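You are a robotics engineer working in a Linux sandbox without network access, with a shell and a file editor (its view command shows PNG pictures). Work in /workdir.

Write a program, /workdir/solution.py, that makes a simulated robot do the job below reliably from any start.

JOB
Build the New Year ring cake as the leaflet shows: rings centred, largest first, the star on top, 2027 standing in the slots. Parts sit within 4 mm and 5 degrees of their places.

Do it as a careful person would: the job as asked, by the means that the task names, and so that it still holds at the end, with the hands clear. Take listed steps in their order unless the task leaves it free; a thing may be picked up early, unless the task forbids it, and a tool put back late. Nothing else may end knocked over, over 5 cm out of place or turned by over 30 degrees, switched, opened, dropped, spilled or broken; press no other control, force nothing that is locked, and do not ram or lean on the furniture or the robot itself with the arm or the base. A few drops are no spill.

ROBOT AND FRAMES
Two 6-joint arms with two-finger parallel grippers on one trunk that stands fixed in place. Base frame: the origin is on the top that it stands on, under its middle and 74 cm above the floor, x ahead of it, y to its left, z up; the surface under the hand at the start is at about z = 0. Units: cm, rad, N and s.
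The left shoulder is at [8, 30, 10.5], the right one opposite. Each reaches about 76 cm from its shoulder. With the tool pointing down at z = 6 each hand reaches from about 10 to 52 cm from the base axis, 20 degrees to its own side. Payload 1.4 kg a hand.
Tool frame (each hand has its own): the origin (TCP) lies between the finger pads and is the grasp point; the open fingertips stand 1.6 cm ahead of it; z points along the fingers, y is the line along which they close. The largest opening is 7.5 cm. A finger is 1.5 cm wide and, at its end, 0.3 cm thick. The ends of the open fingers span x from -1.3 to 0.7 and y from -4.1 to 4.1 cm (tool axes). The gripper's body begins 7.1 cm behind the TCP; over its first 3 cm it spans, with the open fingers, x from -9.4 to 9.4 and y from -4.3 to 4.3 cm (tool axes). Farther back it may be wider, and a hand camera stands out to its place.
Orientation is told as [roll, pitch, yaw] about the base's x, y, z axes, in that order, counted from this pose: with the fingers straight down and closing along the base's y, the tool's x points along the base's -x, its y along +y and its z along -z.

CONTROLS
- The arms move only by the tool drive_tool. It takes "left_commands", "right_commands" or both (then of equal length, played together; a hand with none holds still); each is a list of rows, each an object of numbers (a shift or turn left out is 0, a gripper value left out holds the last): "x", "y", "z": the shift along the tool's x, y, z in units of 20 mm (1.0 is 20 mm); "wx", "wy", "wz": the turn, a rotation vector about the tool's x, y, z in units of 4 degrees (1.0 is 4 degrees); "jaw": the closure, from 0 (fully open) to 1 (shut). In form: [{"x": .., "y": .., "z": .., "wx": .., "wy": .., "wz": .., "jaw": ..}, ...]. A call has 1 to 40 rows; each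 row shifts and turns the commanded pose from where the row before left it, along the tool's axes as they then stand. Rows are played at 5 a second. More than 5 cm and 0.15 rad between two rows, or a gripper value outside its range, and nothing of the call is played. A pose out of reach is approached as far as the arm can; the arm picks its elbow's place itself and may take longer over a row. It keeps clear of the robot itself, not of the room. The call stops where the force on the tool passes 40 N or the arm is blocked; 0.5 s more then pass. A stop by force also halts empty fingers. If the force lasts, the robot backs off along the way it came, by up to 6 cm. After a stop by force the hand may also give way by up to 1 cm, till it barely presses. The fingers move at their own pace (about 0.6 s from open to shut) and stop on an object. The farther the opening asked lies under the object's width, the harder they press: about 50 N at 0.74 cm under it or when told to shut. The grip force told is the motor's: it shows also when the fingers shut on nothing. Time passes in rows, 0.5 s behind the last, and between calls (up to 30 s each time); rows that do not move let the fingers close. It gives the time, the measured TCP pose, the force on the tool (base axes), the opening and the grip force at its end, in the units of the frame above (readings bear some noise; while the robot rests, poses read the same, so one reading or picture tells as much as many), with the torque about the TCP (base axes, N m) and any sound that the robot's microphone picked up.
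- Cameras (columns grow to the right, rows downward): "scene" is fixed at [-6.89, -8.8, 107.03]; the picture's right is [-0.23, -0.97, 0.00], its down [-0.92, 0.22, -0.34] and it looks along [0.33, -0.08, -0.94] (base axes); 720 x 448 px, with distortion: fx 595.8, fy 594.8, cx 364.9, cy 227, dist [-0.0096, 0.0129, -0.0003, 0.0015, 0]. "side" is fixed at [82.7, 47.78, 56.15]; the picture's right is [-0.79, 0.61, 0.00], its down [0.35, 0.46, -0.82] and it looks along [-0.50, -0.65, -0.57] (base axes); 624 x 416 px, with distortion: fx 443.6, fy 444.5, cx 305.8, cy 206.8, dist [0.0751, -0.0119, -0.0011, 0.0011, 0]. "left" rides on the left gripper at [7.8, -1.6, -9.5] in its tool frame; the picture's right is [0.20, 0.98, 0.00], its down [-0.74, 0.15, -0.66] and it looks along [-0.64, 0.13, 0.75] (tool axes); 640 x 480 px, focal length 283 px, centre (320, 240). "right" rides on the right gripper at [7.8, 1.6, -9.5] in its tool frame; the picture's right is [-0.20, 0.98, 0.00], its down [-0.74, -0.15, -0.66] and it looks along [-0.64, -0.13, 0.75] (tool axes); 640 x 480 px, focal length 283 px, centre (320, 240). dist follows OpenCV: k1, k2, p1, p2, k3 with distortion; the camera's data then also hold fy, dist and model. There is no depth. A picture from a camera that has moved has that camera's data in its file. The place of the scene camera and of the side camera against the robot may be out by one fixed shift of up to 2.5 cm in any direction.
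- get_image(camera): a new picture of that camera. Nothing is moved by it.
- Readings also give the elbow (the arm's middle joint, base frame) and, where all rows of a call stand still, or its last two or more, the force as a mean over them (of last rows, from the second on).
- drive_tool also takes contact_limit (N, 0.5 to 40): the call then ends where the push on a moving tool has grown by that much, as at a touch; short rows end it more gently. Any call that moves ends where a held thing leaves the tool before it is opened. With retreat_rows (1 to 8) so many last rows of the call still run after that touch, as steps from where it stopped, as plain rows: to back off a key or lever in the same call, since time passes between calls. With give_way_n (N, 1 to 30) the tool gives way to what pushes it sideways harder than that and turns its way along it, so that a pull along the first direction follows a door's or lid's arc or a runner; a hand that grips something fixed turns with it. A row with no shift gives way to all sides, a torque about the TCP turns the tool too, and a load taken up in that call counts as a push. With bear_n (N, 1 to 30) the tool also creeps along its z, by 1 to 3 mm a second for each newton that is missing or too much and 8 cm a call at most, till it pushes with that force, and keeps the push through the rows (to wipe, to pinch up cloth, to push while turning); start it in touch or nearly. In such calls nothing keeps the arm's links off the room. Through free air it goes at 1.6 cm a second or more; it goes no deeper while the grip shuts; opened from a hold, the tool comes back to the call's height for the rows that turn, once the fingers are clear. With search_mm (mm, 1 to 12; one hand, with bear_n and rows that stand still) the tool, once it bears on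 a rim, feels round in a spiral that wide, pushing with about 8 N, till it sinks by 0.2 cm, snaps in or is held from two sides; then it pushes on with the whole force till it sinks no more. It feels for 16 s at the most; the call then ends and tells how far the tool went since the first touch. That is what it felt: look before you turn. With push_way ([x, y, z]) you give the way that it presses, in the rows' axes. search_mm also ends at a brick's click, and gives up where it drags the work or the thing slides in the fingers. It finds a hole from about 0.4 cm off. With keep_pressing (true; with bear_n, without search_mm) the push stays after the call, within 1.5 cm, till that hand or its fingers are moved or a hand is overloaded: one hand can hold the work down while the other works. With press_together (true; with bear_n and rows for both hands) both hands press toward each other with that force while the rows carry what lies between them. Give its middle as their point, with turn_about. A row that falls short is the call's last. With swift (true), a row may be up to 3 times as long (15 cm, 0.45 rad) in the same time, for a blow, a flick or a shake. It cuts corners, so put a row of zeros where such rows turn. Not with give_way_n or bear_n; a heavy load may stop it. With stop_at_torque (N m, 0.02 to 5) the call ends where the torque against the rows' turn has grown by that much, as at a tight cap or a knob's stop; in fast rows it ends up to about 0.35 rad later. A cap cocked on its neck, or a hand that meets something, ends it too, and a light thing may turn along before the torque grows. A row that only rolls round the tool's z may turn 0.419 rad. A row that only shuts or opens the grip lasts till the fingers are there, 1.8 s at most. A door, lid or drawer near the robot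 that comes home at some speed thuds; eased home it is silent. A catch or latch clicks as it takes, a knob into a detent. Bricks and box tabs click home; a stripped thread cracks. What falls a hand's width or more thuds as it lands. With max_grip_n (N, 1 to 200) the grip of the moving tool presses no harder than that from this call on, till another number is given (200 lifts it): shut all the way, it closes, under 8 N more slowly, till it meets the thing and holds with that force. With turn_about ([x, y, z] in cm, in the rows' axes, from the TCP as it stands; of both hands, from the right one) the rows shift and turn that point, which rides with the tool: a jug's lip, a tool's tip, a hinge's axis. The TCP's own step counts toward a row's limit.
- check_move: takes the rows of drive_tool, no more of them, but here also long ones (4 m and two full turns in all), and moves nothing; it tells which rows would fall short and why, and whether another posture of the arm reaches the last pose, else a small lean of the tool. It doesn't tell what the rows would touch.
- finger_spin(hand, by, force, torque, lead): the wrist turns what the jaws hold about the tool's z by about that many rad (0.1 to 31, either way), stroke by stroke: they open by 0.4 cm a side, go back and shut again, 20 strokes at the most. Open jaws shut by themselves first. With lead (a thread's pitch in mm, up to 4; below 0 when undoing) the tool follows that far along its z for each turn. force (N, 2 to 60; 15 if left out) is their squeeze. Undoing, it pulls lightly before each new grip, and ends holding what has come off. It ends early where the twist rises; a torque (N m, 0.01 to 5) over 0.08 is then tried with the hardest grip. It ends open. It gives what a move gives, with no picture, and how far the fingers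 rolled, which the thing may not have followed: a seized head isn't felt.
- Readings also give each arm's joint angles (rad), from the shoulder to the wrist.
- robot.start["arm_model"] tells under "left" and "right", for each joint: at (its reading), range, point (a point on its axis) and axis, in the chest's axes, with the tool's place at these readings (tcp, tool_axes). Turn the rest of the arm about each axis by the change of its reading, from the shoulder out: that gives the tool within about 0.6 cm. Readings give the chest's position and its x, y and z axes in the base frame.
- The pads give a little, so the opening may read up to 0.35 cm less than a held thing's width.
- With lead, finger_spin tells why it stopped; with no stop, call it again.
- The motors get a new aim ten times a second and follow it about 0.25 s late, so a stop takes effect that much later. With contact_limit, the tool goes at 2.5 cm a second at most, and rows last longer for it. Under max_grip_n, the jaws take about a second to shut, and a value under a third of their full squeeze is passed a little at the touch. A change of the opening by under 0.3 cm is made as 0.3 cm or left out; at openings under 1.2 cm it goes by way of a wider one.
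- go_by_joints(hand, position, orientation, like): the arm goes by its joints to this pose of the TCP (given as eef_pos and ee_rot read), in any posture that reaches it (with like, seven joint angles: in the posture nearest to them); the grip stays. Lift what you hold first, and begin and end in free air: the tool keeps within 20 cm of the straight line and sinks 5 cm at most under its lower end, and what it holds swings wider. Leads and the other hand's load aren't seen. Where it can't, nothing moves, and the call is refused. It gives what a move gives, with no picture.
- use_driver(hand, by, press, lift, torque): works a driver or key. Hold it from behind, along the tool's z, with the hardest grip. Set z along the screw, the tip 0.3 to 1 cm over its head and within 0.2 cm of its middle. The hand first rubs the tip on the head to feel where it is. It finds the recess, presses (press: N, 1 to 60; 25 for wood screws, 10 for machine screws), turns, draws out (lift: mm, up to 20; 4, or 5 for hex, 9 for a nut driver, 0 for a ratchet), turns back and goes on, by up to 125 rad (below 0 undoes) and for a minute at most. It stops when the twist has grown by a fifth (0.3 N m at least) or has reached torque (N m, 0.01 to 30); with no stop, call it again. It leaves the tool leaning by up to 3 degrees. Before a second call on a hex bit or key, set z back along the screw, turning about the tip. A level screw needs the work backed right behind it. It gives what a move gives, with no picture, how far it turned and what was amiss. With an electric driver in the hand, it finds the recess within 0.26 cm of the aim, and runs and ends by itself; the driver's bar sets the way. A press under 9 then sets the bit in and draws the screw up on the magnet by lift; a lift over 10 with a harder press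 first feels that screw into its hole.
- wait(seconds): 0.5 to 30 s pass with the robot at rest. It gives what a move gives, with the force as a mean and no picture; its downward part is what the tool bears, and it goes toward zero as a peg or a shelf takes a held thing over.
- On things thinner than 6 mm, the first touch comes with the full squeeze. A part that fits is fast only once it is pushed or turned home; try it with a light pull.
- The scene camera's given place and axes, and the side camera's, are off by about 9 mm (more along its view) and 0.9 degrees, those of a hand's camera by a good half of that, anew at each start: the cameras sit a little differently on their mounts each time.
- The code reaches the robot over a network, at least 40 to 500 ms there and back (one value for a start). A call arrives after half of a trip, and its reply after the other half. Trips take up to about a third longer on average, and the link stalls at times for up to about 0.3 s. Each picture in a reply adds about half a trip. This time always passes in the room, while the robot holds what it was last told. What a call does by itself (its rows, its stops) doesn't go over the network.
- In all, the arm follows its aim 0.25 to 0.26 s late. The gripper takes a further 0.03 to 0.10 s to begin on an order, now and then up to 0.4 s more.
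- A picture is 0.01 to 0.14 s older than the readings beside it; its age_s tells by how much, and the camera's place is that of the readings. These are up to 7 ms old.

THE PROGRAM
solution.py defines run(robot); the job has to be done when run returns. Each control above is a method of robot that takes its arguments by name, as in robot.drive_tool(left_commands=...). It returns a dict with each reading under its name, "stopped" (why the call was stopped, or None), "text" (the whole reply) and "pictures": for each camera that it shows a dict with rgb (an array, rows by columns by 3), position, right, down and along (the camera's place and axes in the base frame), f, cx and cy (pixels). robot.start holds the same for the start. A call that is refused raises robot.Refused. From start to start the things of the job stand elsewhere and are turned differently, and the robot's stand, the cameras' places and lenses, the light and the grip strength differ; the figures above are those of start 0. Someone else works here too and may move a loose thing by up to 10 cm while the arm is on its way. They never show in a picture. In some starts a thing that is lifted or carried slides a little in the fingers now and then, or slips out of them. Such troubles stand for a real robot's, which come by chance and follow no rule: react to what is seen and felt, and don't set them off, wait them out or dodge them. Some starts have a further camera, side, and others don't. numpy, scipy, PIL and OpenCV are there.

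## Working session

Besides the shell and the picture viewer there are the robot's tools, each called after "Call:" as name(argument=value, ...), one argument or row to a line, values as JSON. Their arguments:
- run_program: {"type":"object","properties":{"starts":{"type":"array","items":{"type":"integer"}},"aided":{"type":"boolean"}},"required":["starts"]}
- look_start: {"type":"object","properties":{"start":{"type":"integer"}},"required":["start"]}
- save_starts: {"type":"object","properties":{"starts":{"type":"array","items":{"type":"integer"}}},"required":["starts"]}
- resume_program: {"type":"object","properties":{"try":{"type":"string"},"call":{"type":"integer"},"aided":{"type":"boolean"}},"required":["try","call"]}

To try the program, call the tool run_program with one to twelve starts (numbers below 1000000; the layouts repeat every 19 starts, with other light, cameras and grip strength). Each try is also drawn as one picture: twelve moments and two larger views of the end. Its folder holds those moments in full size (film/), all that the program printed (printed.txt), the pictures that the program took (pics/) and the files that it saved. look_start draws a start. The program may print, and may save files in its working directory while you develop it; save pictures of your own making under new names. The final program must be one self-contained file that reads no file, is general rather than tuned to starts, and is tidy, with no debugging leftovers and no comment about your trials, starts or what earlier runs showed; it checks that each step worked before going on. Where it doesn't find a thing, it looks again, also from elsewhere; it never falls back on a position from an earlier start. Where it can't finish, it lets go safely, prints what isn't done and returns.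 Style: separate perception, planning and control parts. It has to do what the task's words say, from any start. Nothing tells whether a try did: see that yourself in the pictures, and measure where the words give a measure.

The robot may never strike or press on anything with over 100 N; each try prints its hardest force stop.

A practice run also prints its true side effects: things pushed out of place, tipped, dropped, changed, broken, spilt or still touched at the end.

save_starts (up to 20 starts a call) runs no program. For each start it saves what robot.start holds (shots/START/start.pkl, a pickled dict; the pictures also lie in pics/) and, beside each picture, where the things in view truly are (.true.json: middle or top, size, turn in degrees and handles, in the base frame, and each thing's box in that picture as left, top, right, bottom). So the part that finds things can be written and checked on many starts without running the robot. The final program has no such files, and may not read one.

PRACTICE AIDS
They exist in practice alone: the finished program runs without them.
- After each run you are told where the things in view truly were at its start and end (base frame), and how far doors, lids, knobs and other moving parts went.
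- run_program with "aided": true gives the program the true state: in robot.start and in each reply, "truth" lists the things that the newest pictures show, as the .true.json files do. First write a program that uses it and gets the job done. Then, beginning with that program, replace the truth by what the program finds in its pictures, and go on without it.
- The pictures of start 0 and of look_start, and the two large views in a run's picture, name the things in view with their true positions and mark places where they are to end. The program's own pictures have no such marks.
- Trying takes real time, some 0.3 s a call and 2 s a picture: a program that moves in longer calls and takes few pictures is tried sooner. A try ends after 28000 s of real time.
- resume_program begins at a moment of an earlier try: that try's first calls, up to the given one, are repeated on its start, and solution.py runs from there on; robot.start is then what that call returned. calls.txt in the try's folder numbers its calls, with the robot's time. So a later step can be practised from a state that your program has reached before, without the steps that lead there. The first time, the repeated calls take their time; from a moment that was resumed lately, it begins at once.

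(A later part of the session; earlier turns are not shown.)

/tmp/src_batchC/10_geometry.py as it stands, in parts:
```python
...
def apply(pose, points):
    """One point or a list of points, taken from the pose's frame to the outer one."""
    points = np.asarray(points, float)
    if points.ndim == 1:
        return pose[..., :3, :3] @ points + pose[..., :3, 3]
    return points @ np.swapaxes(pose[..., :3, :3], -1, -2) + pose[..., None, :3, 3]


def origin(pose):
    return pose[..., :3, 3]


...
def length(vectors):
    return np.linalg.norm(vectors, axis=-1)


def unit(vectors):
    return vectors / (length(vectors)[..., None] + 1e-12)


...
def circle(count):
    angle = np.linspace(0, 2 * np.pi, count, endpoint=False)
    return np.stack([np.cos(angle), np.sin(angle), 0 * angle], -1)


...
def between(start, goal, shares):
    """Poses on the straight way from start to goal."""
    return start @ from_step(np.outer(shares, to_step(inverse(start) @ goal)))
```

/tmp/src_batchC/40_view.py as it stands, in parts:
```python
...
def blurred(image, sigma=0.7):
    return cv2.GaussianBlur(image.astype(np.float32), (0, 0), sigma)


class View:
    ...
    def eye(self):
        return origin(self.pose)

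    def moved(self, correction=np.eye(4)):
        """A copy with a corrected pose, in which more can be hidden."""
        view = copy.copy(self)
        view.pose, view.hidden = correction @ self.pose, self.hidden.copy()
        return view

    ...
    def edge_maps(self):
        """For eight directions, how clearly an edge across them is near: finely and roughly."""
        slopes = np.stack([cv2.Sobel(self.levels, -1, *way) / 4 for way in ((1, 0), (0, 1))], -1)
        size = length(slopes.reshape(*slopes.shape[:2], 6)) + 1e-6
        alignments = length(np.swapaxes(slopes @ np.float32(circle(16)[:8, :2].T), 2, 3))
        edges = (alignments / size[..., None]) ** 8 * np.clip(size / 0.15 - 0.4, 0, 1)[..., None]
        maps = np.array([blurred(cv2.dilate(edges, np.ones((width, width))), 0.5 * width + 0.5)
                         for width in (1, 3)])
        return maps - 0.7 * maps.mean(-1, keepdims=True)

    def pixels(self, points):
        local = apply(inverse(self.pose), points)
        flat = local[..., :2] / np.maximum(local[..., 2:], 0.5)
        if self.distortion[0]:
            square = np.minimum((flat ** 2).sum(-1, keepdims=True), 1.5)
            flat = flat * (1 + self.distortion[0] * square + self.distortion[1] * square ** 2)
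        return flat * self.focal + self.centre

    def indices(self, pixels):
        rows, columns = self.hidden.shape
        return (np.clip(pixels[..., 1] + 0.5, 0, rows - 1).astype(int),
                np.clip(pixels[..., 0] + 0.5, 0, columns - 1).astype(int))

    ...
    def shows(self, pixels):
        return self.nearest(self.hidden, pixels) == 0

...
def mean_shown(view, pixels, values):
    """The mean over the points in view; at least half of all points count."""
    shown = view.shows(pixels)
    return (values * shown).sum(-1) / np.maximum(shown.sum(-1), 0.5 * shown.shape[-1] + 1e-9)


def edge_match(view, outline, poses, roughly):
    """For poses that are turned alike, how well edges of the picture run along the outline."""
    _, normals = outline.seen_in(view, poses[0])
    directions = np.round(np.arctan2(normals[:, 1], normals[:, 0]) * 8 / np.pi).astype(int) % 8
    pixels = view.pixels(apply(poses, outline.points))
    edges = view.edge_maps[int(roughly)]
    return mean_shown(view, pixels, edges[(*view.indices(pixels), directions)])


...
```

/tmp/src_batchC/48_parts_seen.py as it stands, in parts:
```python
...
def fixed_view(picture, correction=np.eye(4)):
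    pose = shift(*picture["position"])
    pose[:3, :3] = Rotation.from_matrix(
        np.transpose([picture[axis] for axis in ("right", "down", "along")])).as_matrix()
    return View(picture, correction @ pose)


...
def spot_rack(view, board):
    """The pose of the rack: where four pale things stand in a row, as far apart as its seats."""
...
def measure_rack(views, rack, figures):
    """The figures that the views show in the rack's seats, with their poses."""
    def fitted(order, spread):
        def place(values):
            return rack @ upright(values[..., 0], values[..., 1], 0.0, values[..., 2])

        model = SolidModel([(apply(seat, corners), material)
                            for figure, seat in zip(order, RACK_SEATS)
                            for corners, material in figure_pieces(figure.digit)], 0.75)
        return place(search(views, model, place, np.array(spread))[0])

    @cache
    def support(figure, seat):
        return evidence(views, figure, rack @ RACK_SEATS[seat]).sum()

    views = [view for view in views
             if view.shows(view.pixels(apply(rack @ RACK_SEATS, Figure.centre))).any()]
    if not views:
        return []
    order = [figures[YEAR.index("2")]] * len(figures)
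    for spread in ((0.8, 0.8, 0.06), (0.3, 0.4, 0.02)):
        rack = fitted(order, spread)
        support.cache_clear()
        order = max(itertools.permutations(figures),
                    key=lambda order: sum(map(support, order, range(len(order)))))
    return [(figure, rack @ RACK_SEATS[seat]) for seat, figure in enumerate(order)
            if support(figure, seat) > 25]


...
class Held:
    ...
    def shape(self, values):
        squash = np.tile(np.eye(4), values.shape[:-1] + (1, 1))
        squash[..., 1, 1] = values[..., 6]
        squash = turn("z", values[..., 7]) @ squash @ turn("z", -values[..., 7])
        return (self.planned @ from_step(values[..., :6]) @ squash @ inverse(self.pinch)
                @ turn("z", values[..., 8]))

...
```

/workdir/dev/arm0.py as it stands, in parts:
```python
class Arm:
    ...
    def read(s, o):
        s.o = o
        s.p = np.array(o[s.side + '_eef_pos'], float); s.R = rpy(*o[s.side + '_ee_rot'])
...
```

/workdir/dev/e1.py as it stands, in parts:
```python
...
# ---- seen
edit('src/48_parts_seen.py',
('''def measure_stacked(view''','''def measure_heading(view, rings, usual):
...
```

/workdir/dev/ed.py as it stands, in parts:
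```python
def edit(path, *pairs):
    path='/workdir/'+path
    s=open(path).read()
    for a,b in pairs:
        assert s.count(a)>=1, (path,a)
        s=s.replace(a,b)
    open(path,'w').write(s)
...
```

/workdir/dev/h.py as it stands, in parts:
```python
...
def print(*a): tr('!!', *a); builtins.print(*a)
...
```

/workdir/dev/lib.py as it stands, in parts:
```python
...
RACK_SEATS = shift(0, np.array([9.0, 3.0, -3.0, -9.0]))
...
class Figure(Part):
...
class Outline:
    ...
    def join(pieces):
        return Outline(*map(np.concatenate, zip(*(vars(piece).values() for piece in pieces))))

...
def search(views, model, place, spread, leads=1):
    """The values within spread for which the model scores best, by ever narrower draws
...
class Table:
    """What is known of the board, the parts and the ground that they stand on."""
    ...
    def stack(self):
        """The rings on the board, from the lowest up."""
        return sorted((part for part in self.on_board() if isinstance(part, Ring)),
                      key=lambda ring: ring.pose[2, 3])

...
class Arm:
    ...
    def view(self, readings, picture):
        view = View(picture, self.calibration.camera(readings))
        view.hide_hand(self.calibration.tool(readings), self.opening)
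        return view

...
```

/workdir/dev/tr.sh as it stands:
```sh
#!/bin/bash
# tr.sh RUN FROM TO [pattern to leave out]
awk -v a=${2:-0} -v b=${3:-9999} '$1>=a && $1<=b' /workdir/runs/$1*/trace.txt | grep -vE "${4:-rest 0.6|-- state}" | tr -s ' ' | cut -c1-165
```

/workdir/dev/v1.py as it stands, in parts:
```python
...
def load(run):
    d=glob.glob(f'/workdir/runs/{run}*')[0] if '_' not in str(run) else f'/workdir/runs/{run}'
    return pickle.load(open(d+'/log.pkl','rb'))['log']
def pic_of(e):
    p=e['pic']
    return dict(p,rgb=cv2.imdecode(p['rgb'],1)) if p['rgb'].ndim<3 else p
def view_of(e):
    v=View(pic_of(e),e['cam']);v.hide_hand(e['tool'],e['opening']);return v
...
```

```bash
cd /workdir; ls -d runs/05[0-7]* | tr '\n' ' '; cat > dev/r7.py <<'E'
import re,sys,glob,numpy as np
for pre in sys.argv[1:]:
  rows=[]
  for d in sorted(glob.glob('/workdir/runs/'+pre+'*')):
    try: L=open(d+'/trace.txt').read().split('\n')
    except: continue
    cur=None
    for l in L:
        l=re.sub(r'\s+',' ',l)
        m=re.search(r'the (\S+) cm ring (\w+) cost \S+ width (\S+) pitch (\S+) \[(.*?)\] -> \[(.*?)\]',l)
        if m or ' cost ' in l:
            cur=None
            if m and float(m[3])>0 and float(m[5].split()[2])<1 and float(m[6].split()[2])>1 and float(m[1])>9:
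                cur=dict(run=d[-3:],size=m[1],it=[],mv='',fin=None,tip=None);rows.append(cur)
            continue
        if cur is None: continue
        m=re.search(r'held (\S+) (\S+) \[(.*?)\] err.* OFF \[(.*?)\] z(\S+) T(\d+)',l)
        if m and int(m[6])<20: cur['it'].append((np.hypot(*map(float,m[4].split())),int(m[6]),float(m[3].split()[2])))
        if 'MOVED' in l and cur['fin'] is None: cur['mv']+=' MOVED@%d'%len(cur['it'])
        m=re.search(r'tip (\S+) hover (\S+)',l)
        if m: cur['tip']=m[1]+'/'+m[2]
        m=re.search(r'rest 0.5.* OFF \[(.*?)\]',l)
        if m: cur['fin']=np.hypot(*map(float,m[1].split()))
        m=re.search(r'stacked (\S+) \S+ \[(.*?)\]',l)
        if m and m[1]!=cur['size'] and cur['fin'] is not None and 'low' not in cur: cur['low']=np.hypot(*map(float,m[2].split()))
  rows=[r for r in rows if r['fin'] is not None and len(r['it'])>1]
  for r in rows:
    if r['fin']>.25 or r['mv'] or r.get('low',0)>.2: print(r['run'],r['size'],' '.join('%.2f/T%d/%.1f'%i for i in r['it'][1:]),'tip',r['tip'],'fin %.2f'%r['fin'],'low %.2f'%r.get('low',0),r['mv'])
  print(pre,len(rows),'fin',np.percentile([r['fin'] for r in rows],[50,75,90]).round(2),'>.27',np.mean([r['fin']>.27 for r in rows]).round(2),'low>.2',np.mean([r.get('low',0)>.2 for r in rows]).round(2))
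  for k in (1,2,3,4):
    o=[r['it'][min(k,len(r['it'])-1)] for r in rows];print(' stop at',k,np.percentile([x[0] for x in o],[50,75,90,100]).round(2),'T>=4',np.mean([x[1]>=4 for x in o]).round(2),'n going on',sum(len(r['it'])-1>k for r in rows))
E
python3 dev/r7.py 052 051 054 057
```

```text
runs/050_start215 runs/050_start219 runs/050_start222 runs/050_start226 runs/051_start210 runs/051_start215 runs/051_start219 runs/051_start222 runs/051_start223 runs/051_start226 runs/052_start210 runs/052_start215 runs/052_start219 runs/052_start222 runs/052_start223 runs/052_start226 runs/053_start215 runs/053_start219 runs/053_start226 runs/054_start304 runs/054_start307 runs/054_start309 runs/054_start310 runs/054_start312 runs/054_start313 runs/054_start314 runs/054_start315 runs/054_start316 runs/054_start319 runs/054_start320 runs/054_start322 runs/055_start315 runs/056_start316 runs/057_start400 runs/057_start401 runs/057_start403 runs/057_start406 runs/057_start407 runs/057_start410 runs/057_start411 runs/057_start412 runs/057_start413 runs/057_start414 runs/057_start416 runs/057_start417 Traceback (most recent call last):
  File "/workdir/dev/r7.py", line 29, in <module>
    print(pre,len(rows),'fin',np.percentile([r['fin'] for r in rows],[50,75,90]).round(2),'>.27',np.mean([r['fin']>.27 for r in rows]).round(2),'low>.2',np.mean([r.get('low',0)>.2 for r in rows]).round(2))
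                              ~~~~~~~~~~~~~^^^^^^^^^^^^^^^^^^^^^^^^^^^^^^^^^^^^^
    return _quantile_unchecked(
        a, q, axis, out, overwrite_input, method, keepdims, weights)
    return _ureduce(a,
                    func=_quantile_ureduce_func,
    ...<5 lines>...
                    overwrite_input=overwrite_input,
                    method=method)
    r = func(a, **kwargs)
    result = _quantile(arr,
                       quantiles=q,
    ...<2 lines>...
                       out=out,
                       weights=wgt)
    slices_having_nans = np.isnan(arr[-1, ...])
                                  ~~~^^^^^^^^^
IndexError: index -1 is out of bounds for axis 0 with size 0
```

```bash
cd /workdir; dev/tr.sh 055_start315 | cut -c1-150 | head -40; dev/tr.sh 056_start316 | cut -c1-150 | head -50; dev/tr.sh 057_start414 560 850 | cut -c1-150| head -70
```

```text
 309 the 14.8 cm ring left cost 0.2 width 0.0 pitch 0.0 [42.18 4.52 2.6 ] -> [42.49 4.54 2.6 ]
 309 PUSH OFF [-0.3 0. ] z0.0 T0 Y38
 319 stacked 14.8 0.75/190 [-0.01 0.01] err [-0.01 -0.03 0. ] T0/0
 319 #0 judged [-0.31 -0.03 0. ] board 1.00/134 16.0[0. 0.] 14.8[-0.3 0. ]
 322 stacked 14.8 0.70/164 [0.01 0.02] err [-0.02 -0.05 0. ] T0/0
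 322 #1 judged [-0.32 -0.04 0. ] board 1.00/95 16.0[0. 0.] 14.8[-0.3 0. ]
 325 lowered to -0.32 [-3.4 2.3 -0.3]
 334 pushed, left [-0.05 0.01 -0. ] to go 0.82 [-5. 4.7 -1.8] 16.0[0. 0.] 14.8[-0.2 0. ]
 336 stacked 14.8 0.74/155 [-0.06 0.01] err [-0.05 -0.03 0. ] T0/0
 336 #2 judged [-0.25 -0.03 0. ] board 0.97/76 16.0[0. 0.] 14.8[-0.2 0. ]
 342 pushed, left [0.01 0.02 0.03] to go 1.14 [-3. 1.7 -0.8] 16.0[0. 0.] 14.8[0. 0.]
 344 stacked 14.8 0.78/166 [-0.2 0.02] err [-0.05 0. 0. ] T0/0
 344 #3 judged [-0.05 0. 0. ] board 0.97/74 16.0[0. 0.] 14.8[0. 0.]
 348 stacked 14.8 0.70/178 [-0.01 -0.02] err [-0.05 0.02 0. ] T0/0
 348 #4 judged [-0.05 0.02 0. ] board 1.00/130 16.0[0. 0.] 14.8[0. 0.]
 348 !! Giving up: enough
 358 !! Not in place: the 13.6 cm ring, the 12.4 cm ring, the 11.2 cm ring, the 10.0 cm ring, the 8.8 cm ring, the 7.6 cm ring, the 6.4 cm ring, the 5
 360 END the 16.0 cm ring OFF [0. 0.] z0.0 T0 Y-76
 360 END the 14.8 cm ring OFF [0. 0.] z0.0 T0 Y38
 360 END the 13.6 cm ring OFF [-0.4 22.2] z-3.6 T0 Y-2
 360 END the 12.4 cm ring OFF [ -8.4 -25.9] z-5.0 T0 Y-10
 360 END the 11.2 cm ring OFF [-16.3 -39.4] z-6.4 T0 Y-10
 360 END the 10.0 cm ring OFF [ 3. 36.9] z-7.8 T0 Y-2
 360 END the 8.8 cm ring OFF [-16.4 34.2] z-9.2 T0 Y-2
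 360 END the 7.6 cm ring OFF [ 2.8 -40.5] z-10.6 T0 Y-10
 360 END the 6.4 cm ring OFF [-0.4 22.2] z-12.0 T0 Y-2
 360 END the 5.2 cm ring OFF [ -8.4 -25.9] z-13.4 T0 Y-10
 360 END the star OFF [-20.5 19.3] z-13.8 T0 Y-2
 360 END a figure 2 OFF [-12.15 -5.62] z-0.4 T0 Y-26
 360 END a figure 0 OFF [-17.35 -11.51] z-0.4 T0 Y-26
 360 END a figure 2 OFF [-14.75 -0.99] z-0.4 T0 Y-26
 360 END a figure 7 OFF [-9.55 14.72] z-0.4 T0 Y-26
 360 cpu 2
 518 the 14.8 cm ring right cost 0.7 width 0.0 pitch -0.3 [ 46.31 -21.53 2.4 ] -> [ 45.76 -21.18 2.6 ]
 518 PUSH OFF [ 0.5 -0.31] z0.0 T0 Y51
 525 stacked 14.8 0.73/91 [ 0.01 -0.01] err [ 0.03 -0.03 -0.2 ] T0/0
 525 #0 judged [ 0.54 -0.34 -0.2 ] board 0.88/73 16.0[0. 0.09] 14.8[ 0.5 -0.31] 13.6[-0.2 0.19]
 530 stacked 14.8 0.68/85 [ 0.01 -0.01] err [ 0.03 -0.03 -0.2 ] T0/0
 530 #1 judged [ 0.54 -0.34 -0.2 ] board 0.87/60 16.0[0. 0.09] 14.8[ 0.5 -0.31] 13.6[-0.2 0.19]
 537 lowered to -0.40 [8.2 0. 0.3]
 552 pushed, left [-0.03 -0.01 0.15] to go 1.13 [ 6.6 -1. 1.1] 16.0[0. 0.09] 14.8[ 0.2 -0.11] 13.6[-0.5 0.39]
 554 stacked 14.8 0.56/70 [ 0.3 -0.13] err [ 0.06 -0.05 -0.2 ] T0/0
 554 #2 judged [ 0.26 -0.16 -0.2 ] board 0.84/37 16.0[0. 0.09] 14.8[ 0.2 -0.11] 13.6[-0.5 0.39]
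 565 pushed, left [-0.03 0.01 0.02] to go 1.15 [ 2.5 -0.3 0.2] 16.0[0. 0.09] 14.8[0. 0.09] 13.6[-0.7 0.59]
 567 stacked 14.8 0.67/83 [ 0.28 -0.13] err [ 0.01 -0.08 -0.2 ] T0/0
 567 #3 judged [ 0.01 0.01 -0.2 ] board 0.86/43 16.0[0. 0.09] 14.8[0. 0.09] 13.6[-0.7 0.59]
 572 stacked 14.8 0.63/81 [-0.03 -0.07] err [ 0.05 -0.01 -0.2 ] T0/0
 572 #4 judged [ 0.05 0.07 -0.2 ] board 0.90/77 16.0[0. 0.09] 14.8[0. 0.09] 13.6[-0.7 0.59]
 572 look_at [ 45.76 -21.18 2.6 ] 0
 576 look_at [ 45.76 -21.18 4. ] 1
 582 inspected #6 16.0:0.10 14.8:0.02 13.6:0.87
 582 the 13.6 cm ring right cost 0.2 width 0.0 pitch 0.0 [ 45.07 -20.66 4. ] -> [ 45.76 -21.18 4. ]
 582 PUSH OFF [-0.7 0.59] z0.0 T0 Y-36
 590 stacked 13.6 0.74/166 [0.02 0.02] err [-0.01 -0.06 0. ] T0/0
 590 #7 judged [-0.71 0.52 0. ] board 0.98/130 16.0[0. 0.09] 14.8[0. 0.09] 13.6[-0.7 0.59]
 595 stacked 13.6 0.72/148 [0.02 0.01] err [-0.02 -0.06 0. ] T0/0
 595 #8 judged [-0.72 0.52 0. ] board 0.97/111 16.0[0. 0.09] 14.8[0. 0.09] 13.6[-0.7 0.59]
 601 lowered to -0.03 [1.3 2.3 2.8]
 614 pushed, left [-0.03 -0.05 0.08] to go 1.39 [2.6 2.2 0.1] 16.0[0. 0.09] 14.8[ 0.1 -0.11] 13.6[-0.3 0.09]
 616 stacked 13.6 0.85/176 [-0.59 0.23] err [-0.04 -0.06 0. ] T0/0
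 616 #9 judged [-0.34 0.02 0. ] board 0.90/93 16.0[0. 0.09] 14.8[ 0.1 -0.11] 13.6[-0.3 0.09]
 625 pushed, left [-0.08 0.03 0.01] to go 1.17 [-0.4 0.6 -1.3] 16.0[0. 0.09] 14.8[ 0.2 -0.11] 13.6[20.8 0.59]
 627 stacked 13.6 0.41/79 [1.21 0.39] err [-22.36 -0.6 4. ] T0/0
 631 !! Trouble: the 13.6 cm ring is not where it was
 631 look_at [ 45.76 -21.18 2.6 ] 0
 634 look_at [ 45.76 -21.18 4. ] 1
 640 look_at [ 45.76 -21.18 2.6 ] 2
 650 look_at [ 45.76 -21.18 4. ] 3
 661 inspected #14 16.0:0.08 14.8:0.21 13.6:0.82
 661 !! Giving up: enough
 670 !! Not in place: the 13.6 cm ring, the 12.4 cm ring, the 11.2 cm ring, the 10.0 cm ring, the 8.8 cm ring, the 7.6 cm ring, the 6.4 cm ring, the 5
 671 END the 16.0 cm ring OFF [0. 0.09] z0.0 T0 Y-33
 671 END the 14.8 cm ring OFF [ 0.2 -0.11] z0.0 T0 Y53
 671 END the 13.6 cm ring OFF [20.8 0.59] z-4.0 T0 Y205
 671 END the 12.4 cm ring OFF [ -4.4 -24.81] z-5.0 T0 Y-11
 671 END the 11.2 cm ring OFF [-13.1 -37.91] z-6.4 T0 Y-11
 671 END the 10.0 cm ring OFF [ 7.3 36.89] z-7.8 T0 Y2
 671 END the 8.8 cm ring OFF [-12. 33.59] z-9.2 T0 Y2
 671 END the 7.6 cm ring OFF [ 5.9 -40.01] z-10.6 T0 Y-11
 671 END the 6.4 cm ring OFF [ 4.3 22.09] z-12.0 T0 Y2
 671 END the 5.2 cm ring OFF [ -4.4 -24.81] z-13.4 T0 Y-11
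 671 END the star OFF [-15.7 18.59] z-13.8 T0 Y2
 671 END a figure 2 OFF [-10.02 -10.57] z-0.4 T0 Y3
 562 look_at [ 36.25 -27.01 6.8 ] 3
 568 inspected #93 16.0:0.09 14.8:0.12 13.6:0.17 12.4:0.14 11.2:1.23
 568 look_at [ 19.1 -59.81 0.4 ] 0
 575 look_at [ 19.1 -59.81 0.4 ] 1
 580 #95 recognise 10.0:0/0/69/56 10.0:0/0/69/58 10.0:0/0/68/57 10.0:0/0/68/57 10.0:0/0/67/56
 580 found the 10.0 cm ring [ 19.05 -59.27 0.49] Y-145 err [-0.14 -0.17 0.09] T0/1
 580 the 11.2 cm ring right cost 0.9 width 1.5 pitch -0.1 [ 35.39 -27.89 6.8 ] -> [ 36.25 -27.01 6.8 ]
 590 #96 rest 1.5 0.82/168 step [ 0.07 0.1 -0.29] err [ 0.1 0.13 -0.29] T0/0 
 590 stacked 11.2 0.81/166 [ 0.04 -0.11] err [0.01 0.02 0. ] T0/0
 590 stacked 12.4 0.73/64 [-0.05 -0. ] err [-0.06 -0.06 0. ] T0/0
 594 #97 rest 0.4 0.80/153 step [-0.01 -0.18 -0.22] err [ 0.08 -0.07 -0.28] T0/0 
 594 stacked 11.2 0.76/146 [ 0.03 -0.1 ] err [ 0. -0. 0.] T0/0
 594 stacked 12.4 0.49/44 [-0.39 -0.06] err [-0.17 -0.39 0. ] T0/0
 597 lowered to -0.02 [-0.2 0.9 2. ]
 603 #98 held 0.80 1.41/2 [ 0.11 -0.01 -0.18 -0.01 0. -0.02 0.91] err [ 0.19 -0.48 -0.29] T0/0 OFF [-0.6 -0.8] z0.0 T0 Y98
 607 ** MOVED almond ring12.4 [38.9, -26.1, 6.1] -29.0 -> [38.6, -26.1, 6.1] -28.0 tilt 0
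 609 #99 held 0.81 1.09/4 [-0.5 -0.07 -0.34 -0.35 0.3 -0. 0.81] err [ 0.2 -0.53 0.66] T73/73 OFF [-1.9 -0.5] z-0.9 T73 Y100
 613 #100 held 0.76 1.09/4 [-0.6 -0.09 -0.4 -0.45 0.32 0. 0.8 ] err [ 0.36 -0.84 0.51] T57/57 OFF [-2.1 3.3] z-1.2 T57 Y112
 613 seat [ 0.03 -0.17 -0.03] board 1.00/36
 621 !! Trouble: the right arm was stopped: stopped in row 14 (right hand): the held thing left the tool; the commanded pose is now the measured one
 621 look_at [ 36.25 -27.01 4. ] 0
 624 look_at [ 36.25 -27.01 5.4 ] 1
 629 look_at [ 36.25 -27.01 4. ] 2
 639 look_at [ 36.25 -27.01 5.4 ] 3
 644 inspected #104 16.0:0.06 14.8:0.03 13.6:0.15 12.4:0.41 11.2:LOST
 644 look_at [ 35.12 -26.17 0.4 ] 0
 655 look_at [ 35.12 -26.17 0.4 ] 1
 662 #106 recognise 11.2:65/49/56/58 11.2:62/50/60/57 11.2:63/49/56/58 11.2:59/47/55/54 11.2:55/55/51/21
 662 found the 11.2 cm ring [ 34.91 -25.15 6.59] Y176 err [-0.02 -0.12 -0.21] T0/0
 662 look_at [ 36.25 -27.01 4. ] 0
 672 look_at [ 36.25 -27.01 6.8 ] 1
 676 inspected #108 16.0:0.10 14.8:0.03 13.6:0.13 12.4:0.44 11.2:2.19
 676 the 12.4 cm ring right cost 0.7 width 0.0 pitch 0.0 [ 35.84 -27.15 5.4 ] -> [ 36.25 -27.01 5.4 ]
 676 PUSH OFF [-0.4 -0.1] z0.0 T0 Y62
 680 stacked 12.4 0.71/87 [-0.03 0.02] err [-0.05 -0.05 0. ] T0/0
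 680 #109 judged [-0.43 -0.15 0. ] board 1.00/106 14.8[0. 0.] 13.6[0. 0.1] 12.4[-0.4 -0.1] 11.2[-1.3 2. ]
 683 stacked 12.4 0.78/83 [-0.01 0.04] err [-0.07 -0.03 0. ] T0/0
 683 #110 judged [-0.45 -0.14 0. ] board 1.00/75 14.8[0. 0.] 13.6[0. 0.1] 12.4[-0.4 -0.1] 11.2[-1.3 2. ]
 686 lowered to -0.07 [ 1.2 -1.2 1.9]
 692 pushed, left [-0.17 -0.08 -0.23] to go 1.07 [-4. -1.6 2.3] 14.8[0. 0.] 13.6[0.1 0.1] 12.4[-0.1 0. ] 11.2[-1.1 2.1]
 694 stacked 12.4 0.74/72 [ 0.29 -0.19] err [-0.05 0.02 0. ] T0/0
 694 #111 judged [-0.15 0.02 0. ] board 1.00/65 14.8[0. 0.] 13.6[0.1 0.1] 12.4[-0.1 0. ] 11.2[-1.1 2.1]
 704 pushed, left [ 0. -0.02 -0.03] to go 1.00 [-2.9 0.5 -2.4] 14.8[0. 0.] 13.6[0.1 0.1] 12.4[0.2 0.1] 11.2[-0.8 2.2]
 706 stacked 12.4 0.69/67 [ 0.25 -0.2 ] err [-0.05 0.03 0. ] T0/0
 706 #112 judged [0.15 0.13 0. ] board 1.00/66 14.8[0. 0.] 13.6[0.1 0.1] 12.4[0.2 0.1] 11.2[-0.8 2.2]
 710 stacked 12.4 0.72/89 [ 0. -0.] err [-0.05 0.03 0. ] T0/0
 710 #113 judged [0.15 0.13 0. ] board 0.99/106 14.8[0. 0.] 13.6[0.1 0.1] 12.4[0.2 0.1] 11.2[-0.8 2.2]
 710 look_at [ 36.25 -27.01 4. ] 0
 713 look_at [ 36.25 -27.01 6.8 ] 1
 718 inspected #115 16.0:0.10 14.8:0.08 13.6:0.16 12.4:0.22 11.2:2.14
 718 the 11.2 cm ring right cost 0.9 width 1.5 pitch -0.1 [ 35.53 -25. 6.8 ] -> [ 36.25 -27.01 6.8 ]
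 723 #116 rest 1.5 0.79/158 step [ 0.05 0.13 -0.39] err [ 0.17 -0.07 -0.39] T1/0 
 723 stacked 11.2 0.62/122 [-0.12 0.16] err [ 0.1 -0.19 0. ] T0/0
 723 stacked 12.4 0.94/73 [-0. 0.02] err [-0.06 0.05 0. ] T0/0
 725 #117 rest 0.4 0.78/144 step [ 0.01 -0.14 -0.27] err [ 0.2 -0.22 -0.36] T1/0 
 725 stacked 11.2 0.54/98 [-0.16 0.2 ] err [ 0.12 -0.18 0. ] T0/0
 725 stacked 12.4 0.90/64 [-0. 0.01] err [-0.04 0.04 0. ] T0/0
 731 lowered to 0.03 [8.8 2.3 3.4]
 735 #118 held 0.80 1.36/4 [-0.17 0.04 -0.01 -0. -0.02 0.02 0.89] err [ 0.11 -0.24 -0.37] T0/0 OFF [-0.4 2.8] z0.0 T0 Y108
 741 #119 held 0.77 1.34/3 [-0.18 0.02 -0.05 -0.02 -0.04 0.02 0.89] err [ 0.19 -0.2 -0.65] T52/52 OFF [-1.5 0.8] z-0.3 T52 Y96
 744 #120 held 0.86 1.34/3 [-0.22 0.01 -0.08 -0.01 -0.04 0.01 0.88] err [ 0.11 -0.15 -0.54] T50/51 OFF [-1.7 -2.4] z-0.4 T51 Y90
 744 seat [-0.02 0. -0.02] board 1.00/89
 750 #121 held 0.82 1.34/3 [-0.22 0.01 -0.08 -0.03 -0.02 0.01 0.88] err [ 0.11 -0.35 -0.42] T1/2 OFF [-0.5 -0.3] z0.0 T2 Y104
 750 seat [ 0.03 0.04 -0.07] board 1.00/71
 755 #122 held 0.86 1.34/2 [-0.22 0.01 -0.09 -0.05 -0.01 0.01 0.87] err [ 0.13 -0.43 -0.46] T2/2 OFF [0.1 1. ] z-0.1 T2 Y104
 755 seat [ 0.07 0.02 -0.07] board 1.00/77
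 759 #123 held 0.84 1.34/3 [-0.22 0. -0.09 -0.07 -0.02 0.01 0.88] err [ 0.08 -0.52 -0.43] T4/3 OFF [0.3 1.1] z-0.3 T3 Y104
 759 seat [ 0.03 -0. -0.07] board 1.00/74
 759 tip 0.47 hover 0.10
 764 #124 rest 0.5 0.81/158 step [ 0.24 0.75 -0.31] err [ 0.2 -0.19 -0.37] T1/0 OFF [0.2 1. ] z0.0 T0 Y103
```

```bash
cd /workdir; ls runs | cut -c1-3 | sort | uniq -c | tail -16 | tr '\n' ' '; sed -i 's/^  for r in rows:$/  if not rows: continue\n  for r in rows:/' dev/r7.py; python3 dev/r7.py 045 046 047 048 049 054 057
```

```text
      1 042       1 043       1 044       3 045       3 046       1 047       1 048       8 049       4 050       6 051       6 052       3 053      12 054       1 055       1 056      12 057 t21 14.8 0.55/T8/-0.5 0.41/T9/-0.5 0.33/T8/-0.5 0.28/T10/-0.5 tip 0.77/0.10 fin 0.28 low 0.81  MOVED@1 MOVED@2
t23 16.0 0.10/T1/-0.2 0.00/T0/-0.2 0.22/T0/-0.3 0.32/T1/-0.4 tip 0.54/0.10 fin 0.32 low 0.00 
t23 14.8 0.32/T2/-0.6 0.36/T1/-0.6 0.28/T2/-0.6 tip 0.90/0.10 fin 0.22 low 1.20  MOVED@0
t30 14.8 0.20/T0/-0.2 0.20/T1/-0.3 0.22/T4/-0.3 0.36/T1/-0.3 tip 0.32/0.10 fin 0.36 low 1.05  MOVED@0
046 6 fin [0.25 0.31 0.34] >.27 0.5 low>.2 0.5
 stop at 1 [0.2  0.29 0.43 0.55] T>=4 0.17 n going on 5
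 stop at 2 [0.13 0.32 0.39 0.41] T>=4 0.17 n going on 5
 stop at 3 [0.22 0.27 0.31 0.33] T>=4 0.33 n going on 4
 stop at 4 [0.28 0.31 0.34 0.36] T>=4 0.17 n going on 0
048 5 fin [0.12 0.19 0.22] >.27 0.0 low>.2 0.0
 stop at 1 [0.12 0.16 0.19 0.21] T>=4 0.2 n going on 4
 stop at 2 [0.12 0.16 0.19 0.21] T>=4 0.0 n going on 3
 stop at 3 [0.11 0.12 0.12 0.12] T>=4 0.0 n going on 3
 stop at 4 [0.12 0.19 0.23 0.26] T>=4 0.4 n going on 0
211 14.8 0.33/T1/-0.4 0.37/T1/-0.4 0.19/T2/-0.4 0.26/T1/-0.4 tip 0.47/0.10 fin 0.26 low 0.13 
211 12.4 0.47/T1/-0.4 0.28/T1/-0.4 0.41/T1/-0.5 0.19/T2/-0.6 tip 0.84/0.10 fin 0.16 low 1.91 
215 14.8 0.41/T1/-0.5 0.36/T1/-0.5 0.22/T0/-0.6 tip 0.69/0.10 fin 0.28 low 0.05 
220 11.2 0.20/T2/0.1 0.22/T0/0.1 0.10/T0/0.1 0.36/T1/0.1 tip 0.93/0.33 fin 0.36 low 0.04 
222 14.8 0.14/T2/-0.1 0.14/T3/-0.1 0.10/T4/-0.1 tip 0.53/0.15 fin 0.10 low 1.63 
226 14.8 0.33/T1/-0.1 tip 0.39/0.20 fin 0.33 low 0.11 
049 45 fin [0.11 0.16 0.23] >.27 0.07 low>.2 0.04
 stop at 1 [0.11 0.21 0.33 0.47] T>=4 0.09 n going on 28
 stop at 2 [0.11 0.16 0.26 0.37] T>=4 0.07 n going on 19
 stop at 3 [0.1  0.11 0.2  0.41] T>=4 0.07 n going on 8
 stop at 4 [0.1  0.11 0.22 0.36] T>=4 0.07 n going on 0
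304 14.8 0.12/T3/-0.1 0.30/T1/-0.1 0.11/T2/-0.2 0.06/T1/-0.2 tip 0.32/0.10 fin 0.06 low 0.31 
304 13.6 0.12/T0/-0.3 0.26/T2/-0.3 0.34/T3/-0.5 0.14/T0/-0.6 tip 0.63/0.10 fin 0.14 low 0.83 
304 10.0 0.12/T1/-0.4 0.19/T1/-0.4 0.04/T1/-0.5 0.14/T2/-0.5 tip 0.68/0.10 fin 0.14 low 0.30 
307 13.6 0.00/T1/-0.1 0.10/T2/-0.2 tip 0.46/0.10 fin 0.14 low 1.12 
309 12.4 0.10/T2/-0.0 0.20/T3/-0.1 0.10/T2/-0.1 tip 0.47/0.16 fin 0.20 low 0.75 
313 14.8 0.20/T1/-0.4 0.20/T1/-0.4 0.21/T1/-0.5 0.21/T1/-0.5 tip 0.69/0.10 fin 1.67 low 0.24  MOVED@5
313 12.4 0.30/T1/-0.2 0.03/T4/-0.2 0.03/T3/-0.2 tip 0.49/0.10 fin 0.13 low 0.41 
313 12.4 0.20/T0/-0.1 0.10/T1/-0.1 0.10/T0/-0.1 0.16/T5/-0.2 tip 0.75/0.10 fin 0.20 low 0.92 
314 14.8 0.43/T1/-0.3 0.25/T0/-0.3 0.19/T1/-0.4 0.29/T1/-0.4 tip 0.32/0.10 fin 0.29 low 0.02 
314 13.6 0.03/T2/-0.0 0.07/T2/-0.1 0.17/T3/-0.1 tip 0.47/0.19 fin 0.17 low 0.24 
315 14.8 0.22/T1/-0.2 0.32/T1/-0.2 0.30/T0/-0.3 tip 0.46/0.10 fin 0.30 low 0.09 
315 13.6 0.22/T1/0.0 0.10/T1/0.0 0.10/T2/-0.0 0.28/T5/-0.1 tip 0.65/0.13 fin 0.32 low 0.23 
315 12.4 0.22/T0/-0.1 0.20/T2/-0.2 0.20/T0/-0.3 0.00/T2/-0.3 tip 0.77/0.10 fin 0.00 low 0.54  MOVED@1
316 13.6 0.63/T2/-0.5 0.77/T8/-0.5 0.36/T8/-0.6 0.22/T4/-0.6 tip 0.71/0.10 fin 0.28 low 0.56 
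316 11.2 0.10/T3/0.0 0.10/T0/-0.0 0.10/T3/-0.1 0.13/T2/-0.1 tip 0.31/0.10 fin 0.10 low 0.45  MOVED@1
320 14.8 0.36/T2/-0.0 tip 0.40/0.22 fin 0.36 low 0.06 
054 66 fin [0.13 0.2  0.23] >.27 0.09 low>.2 0.2
 stop at 1 [0.14 0.22 0.31 0.63] T>=4 0.03 n going on 46
 stop at 2 [0.11 0.2  0.28 0.77] T>=4 0.05 n going on 33
 stop at 3 [0.1  0.19 0.22 0.41] T>=4 0.06 n going on 20
 stop at 4 [0.1  0.18 0.22 0.36] T>=4 0.08 n going on 1
401 11.2 0.28/T1/0.0 0.24/T0/0.1 0.11/T1/0.0 0.04/T0/0.0 tip -0.00/0.36 fin 0.04 low 0.69  MOVED@2
410 14.8 0.32/T1/-0.4 0.36/T1/-0.5 0.30/T3/-0.6 0.28/T8/-0.7 tip 1.65/0.10 fin 0.42 low 0.06 
410 13.6 0.36/T0/-0.2 0.22/T3/-0.2 0.14/T4/-0.2 0.50/T7/-0.4 tip 1.06/0.10 fin 0.54 low 0.19 
410 12.4 0.36/T1/-0.5 tip 0.37/0.10 fin 0.36 low 0.17 
410 11.2 0.10/T1/-0.6 tip 0.47/0.10 fin 0.10 low 1.42  MOVED@0
410 11.2 0.20/T4/-0.1 0.22/T5/-0.1 0.36/T4/-0.1 0.36/T3/-0.2 tip 0.52/0.15 fin 0.36 low 1.16 
411 14.8 0.76/T3/-0.7 0.76/T5/-0.7 0.42/T6/-0.8 tip 0.85/0.10 fin 0.49 low 0.56 
412 14.8 0.14/T1/-0.4 0.22/T1/-0.5 tip 0.52/0.10 fin 0.28 low 0.09 
412 13.6 0.10/T0/-0.2 0.22/T0/-0.3 0.10/T1/-0.4 0.10/T1/-0.4 tip 0.51/0.10 fin 0.10 low 0.83 
413 13.6 0.20/T2/-0.2 0.20/T2/-0.3 0.21/T2/-0.3 0.21/T4/-0.3 tip 0.68/0.10 fin 0.30 low 0.14 
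413 11.2 0.34/T5/-0.2 0.20/T5/-0.1 0.04/T5/-0.1 tip 0.41/0.21 fin 0.26 low 0.56  MOVED@2
414 11.2 0.10/T1/-0.1 0.20/T1/-0.2 0.30/T0/-0.2 0.14/T0/-0.3 tip 0.18/0.10 fin 0.14 low 0.21 
414 11.2 0.14/T2/-0.2 0.20/T5/-0.2 0.00/T2/-0.2 0.10/T0/-0.2 tip 0.02/0.12 fin 0.10 low 0.33 
414 10.0 1.22/T1/-0.1 1.10/T1/-0.1 1.10/T1/-0.0 tip 0.54/0.31 fin 1.00 low 0.06 
057 37 fin [0.11 0.2  0.39] >.27 0.22 low>.2 0.22
 stop at 1 [0.17 0.22 0.36 1.22] T>=4 0.08 n going on 31
 stop at 2 [0.13 0.21 0.29 1.1 ] T>=4 0.14 n going on 19
 stop at 3 [0.1  0.17 0.32 1.1 ] T>=4 0.11 n going on 10
 stop at 4 [0.1  0.17 0.36 1.1 ] T>=4 0.14 n going on 0
```

```bash
cd /workdir; grep -n "def length" -A3 src/10_geometry.py; grep -n "edge_maps\|stack_height\|pushable\|nudges" src/*.py dev/h.py dev/drop.py | cut -c1-150; sed -n 1,30p src/10_geometry.py
python3 - <<'E'
import sys; sys.path.insert(0,'dev')
from ed import edit
edit('src/40_view.py',
('''        slopes = np.stack([cv2.Sobel(self.levels, -1, *way) / 4 for way in ((1, 0), (0, 1))], -1)
        size = length(slopes.reshape(*slopes.shape[:2], 6)) + 1e-6
        alignments = length(np.swapaxes(slopes @ np.float32(circle(16)[:8, :2].T), 2, 3))
        edges = (alignments / size[..., None]) ** 8 * np.clip(size / 0.15 - 0.4, 0, 1)[..., None]
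        maps = np.array([blurred(cv2.dilate(edges, np.ones((width, width))), 0.5 * width + 0.5)
                         for width in (1, 3)])
        return maps - 0.7 * maps.mean(-1, keepdims=True)
''','''        right, down = (cv2.Sobel(self.levels, -1, *way) / 4 for way in ((1, 0), (0, 1)))
        size = np.hypot(length(right), length(down)) + 1e-6
        clearness = np.clip(size / 0.15 - 0.4, 0, 1)
        edges = np.dstack([(length(x * right + y * down) / size) ** 8 * clearness
                           for x, y, _ in np.float32(circle(16)[:8])])
        maps = (blurred(cv2.dilate(edges, np.ones((width, width))), 0.5 * width + 0.5)
                for width in (1, 3))
        return [np.float16(near - 0.7 * near.mean(-1, keepdims=True)) for near in maps]
'''),
('''    return mean_shown(view, pixels, edges[(*view.indices(pixels), directions)])''',
 '''    return mean_shown(view, pixels, np.float32(edges[(*view.indices(pixels), directions)]))'''))
edit('src/48_parts_seen.py',
('''    views = [view for view in views
             if view.shows(view.pixels(apply(rack @ RACK_SEATS, Figure.centre))).any()]
    if not views:
''','''    def merit(view):
        """How large the seats' figures appear in the view."""
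        rays = view.eye - apply(rack @ RACK_SEATS, Figure.centre)
        facing = np.abs(unit(rays) @ rack[:3, 0]) + 0.2
        return (view.shows(view.pixels(view.eye - rays)) * facing / length(rays)).sum()

    views = [view.moved() for view in sorted(filter(merit, views), key=merit)[-5:]]
    if not views:
'''))
E
dev/build.sh; cd dev; cat > f5.py <<'E'
from v1 import *
import time,resource
D=pickle.load(open('/tmp/rack.pkl','rb'))
for run,d in list(D.items())[int(sys.argv[1])::2]:
    t0=time.time();board=d['board'];sv=fixed_view(pic_of(d['scene']),d['corr']['scene'])
    rack=spot_rack(sv,board);true=between(d['figs'][0][1],d['figs'][3][1],np.array([.5]))[0]
    views=[view_of(e) for e in d['views']]
    F=Table([np.eye(4)]*2).figures
    r=measure_rack(views,rack,F)
    errs=[min((length(origin(p)-origin(q)),k) for k,q in d['figs']) for f,p in r]
    print(run[-3:],len(views),''.join(f.digit for f,_ in r),[(round(float(e),2),k) for e,k in errs],round(time.time()-t0,1),resource.getrusage(0).ru_maxrss//1024,flush=True)
E
export OMP_NUM_THREADS=1; (python3 f5.py 0 > /tmp/o0 2>&1 & python3 f5.py 1 > /tmp/o1 2>&1; wait); cat /tmp/o0 /tmp/o1
```

```text
93:def length(vectors):
94-    return np.linalg.norm(vectors, axis=-1)
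95-
96-
src/30_parts.py:99:        self.nudges = 0
src/40_view.py:115:    def edge_maps(self):
src/40_view.py:326:    edges = view.edge_maps[int(roughly)]
src/60_plan.py:136:    def stack_height(self, pose):
src/60_plan.py:180:    def pushable(self, part):
src/60_plan.py:184:        if not isinstance(part, Ring) or up > 0.4 or tilt > 0.06 or part.nudges > 4:
src/75_handling.py:192:        table, height = self.table, self.table.stack_height(pose)
src/75_handling.py:309:            if self.left < 0.12 or depth >= deepest or not self.table.pushable(self.part):
src/80_builder.py:158:            if (height := table.stack_height(ring.pose)) is not None:
src/80_builder.py:241:        limit = 0.39 if part.nudges > 2 else 0.34 if self.table.above(part) else part.aim
src/80_builder.py:260:        if not (table.pushable(part) and (plan := plan_push(self.arms, table, part)).cost < 25):
src/80_builder.py:270:        first.nudges += length(origin(plan.goal) - origin(first.pose)) < NUDGE
dev/h.py:145:PART_KEYS = ('pose', 'home', 'lost', 'slot', 'moves', 'nudges', 'failed_picks')
"""Builds the New Year ring cake: ten rings, largest first, the star, then 2027.

Lengths are in cm and angles in rad. A pose is a 4 x 4 matrix; most functions also take
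stacks of poses. The file has five parts: geometry, models, perception, planning, control.
"""
import contextlib
import copy
import itertools
from dataclasses import dataclass, replace
from functools import cache, cached_property

import cv2
import numpy as np
from scipy.optimize import least_squares
from scipy.spatial import ConvexHull
from scipy.spatial.transform import Rotation

# ======================================================================================
# Geometry
# ======================================================================================

UP = np.array([0.0, 0.0, 1.0])
FINGERS_DOWN = np.diag([-1.0, 1.0, -1.0, 1.0])


def shift(x=0.0, y=0.0, z=0.0):
    x, y, z = np.broadcast_arrays(x, y, z)
    pose = np.tile(np.eye(4), x.shape + (1, 1))
    pose[..., :3, 3] = np.stack([x, y, z], -1)
    return pose
210 18 7220 [(0.01, '7'), (0.09, '2'), (0.08, '2'), (0.08, '0')] 3.0 521
215 18 7220 [(0.06, '7'), (0.11, '2'), (0.08, '2'), (0.02, '0')] 3.1 522
220 18 7220 [(0.24, '7'), (0.14, '2'), (0.13, '2'), (0.23, '0')] 3.1 526
223 18 7220 [(0.05, '7'), (0.15, '2'), (0.17, '2'), (0.17, '0')] 2.9 530
304 18 7220 [(0.14, '7'), (0.23, '2'), (0.22, '2'), (0.23, '0')] 3.1 530
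309 18 7220 [(0.21, '7'), (0.11, '2'), (0.1, '2'), (0.13, '0')] 2.9 531
312 18 7220 [(0.03, '7'), (0.11, '2'), (0.14, '2'), (0.13, '0')] 2.9 531
314 18 7220 [(0.02, '7'), (0.15, '2'), (0.11, '2'), (0.07, '0')] 3.0 534
316 18 7220 [(0.13, '7'), (0.13, '2'), (0.05, '2'), (0.12, '0')] 2.9 534
320 18 7220 [(0.06, '7'), (0.06, '2'), (0.06, '2'), (0.04, '0')] 3.1 534
211 18 7220 [(0.17, '7'), (0.28, '2'), (0.3, '2'), (0.31, '0')] 3.2 522
219 18 7220 [(0.12, '7'), (0.06, '2'), (0.04, '2'), (0.06, '0')] 3.0 522
222 18 7220 [(0.04, '7'), (0.08, '2'), (0.07, '2'), (0.06, '0')] 3.0 526
226 18 7220 [(0.07, '7'), (0.12, '2'), (0.09, '2'), (0.06, '0')] 3.1 532
307 18 7220 [(0.15, '7'), (0.14, '2'), (0.05, '2'), (0.08, '0')] 3.0 532
310 18 7220 [(0.13, '7'), (0.15, '2'), (0.12, '2'), (0.05, '0')] 3.0 532
313 18 7220 [(0.05, '7'), (0.07, '2'), (0.15, '2'), (0.11, '0')] 3.0 532
315 18 7220 [(0.17, '7'), (0.09, '2'), (0.12, '2'), (0.25, '0')] 3.1 532
319 18 7220 [(0.01, '7'), (0.1, '2'), (0.08, '2'), (0.08, '0')] 3.0 536
322 18 7220 [(0.3, '7'), (0.24, '2'), (0.19, '2'), (0.21, '0')] 3.1 536
```

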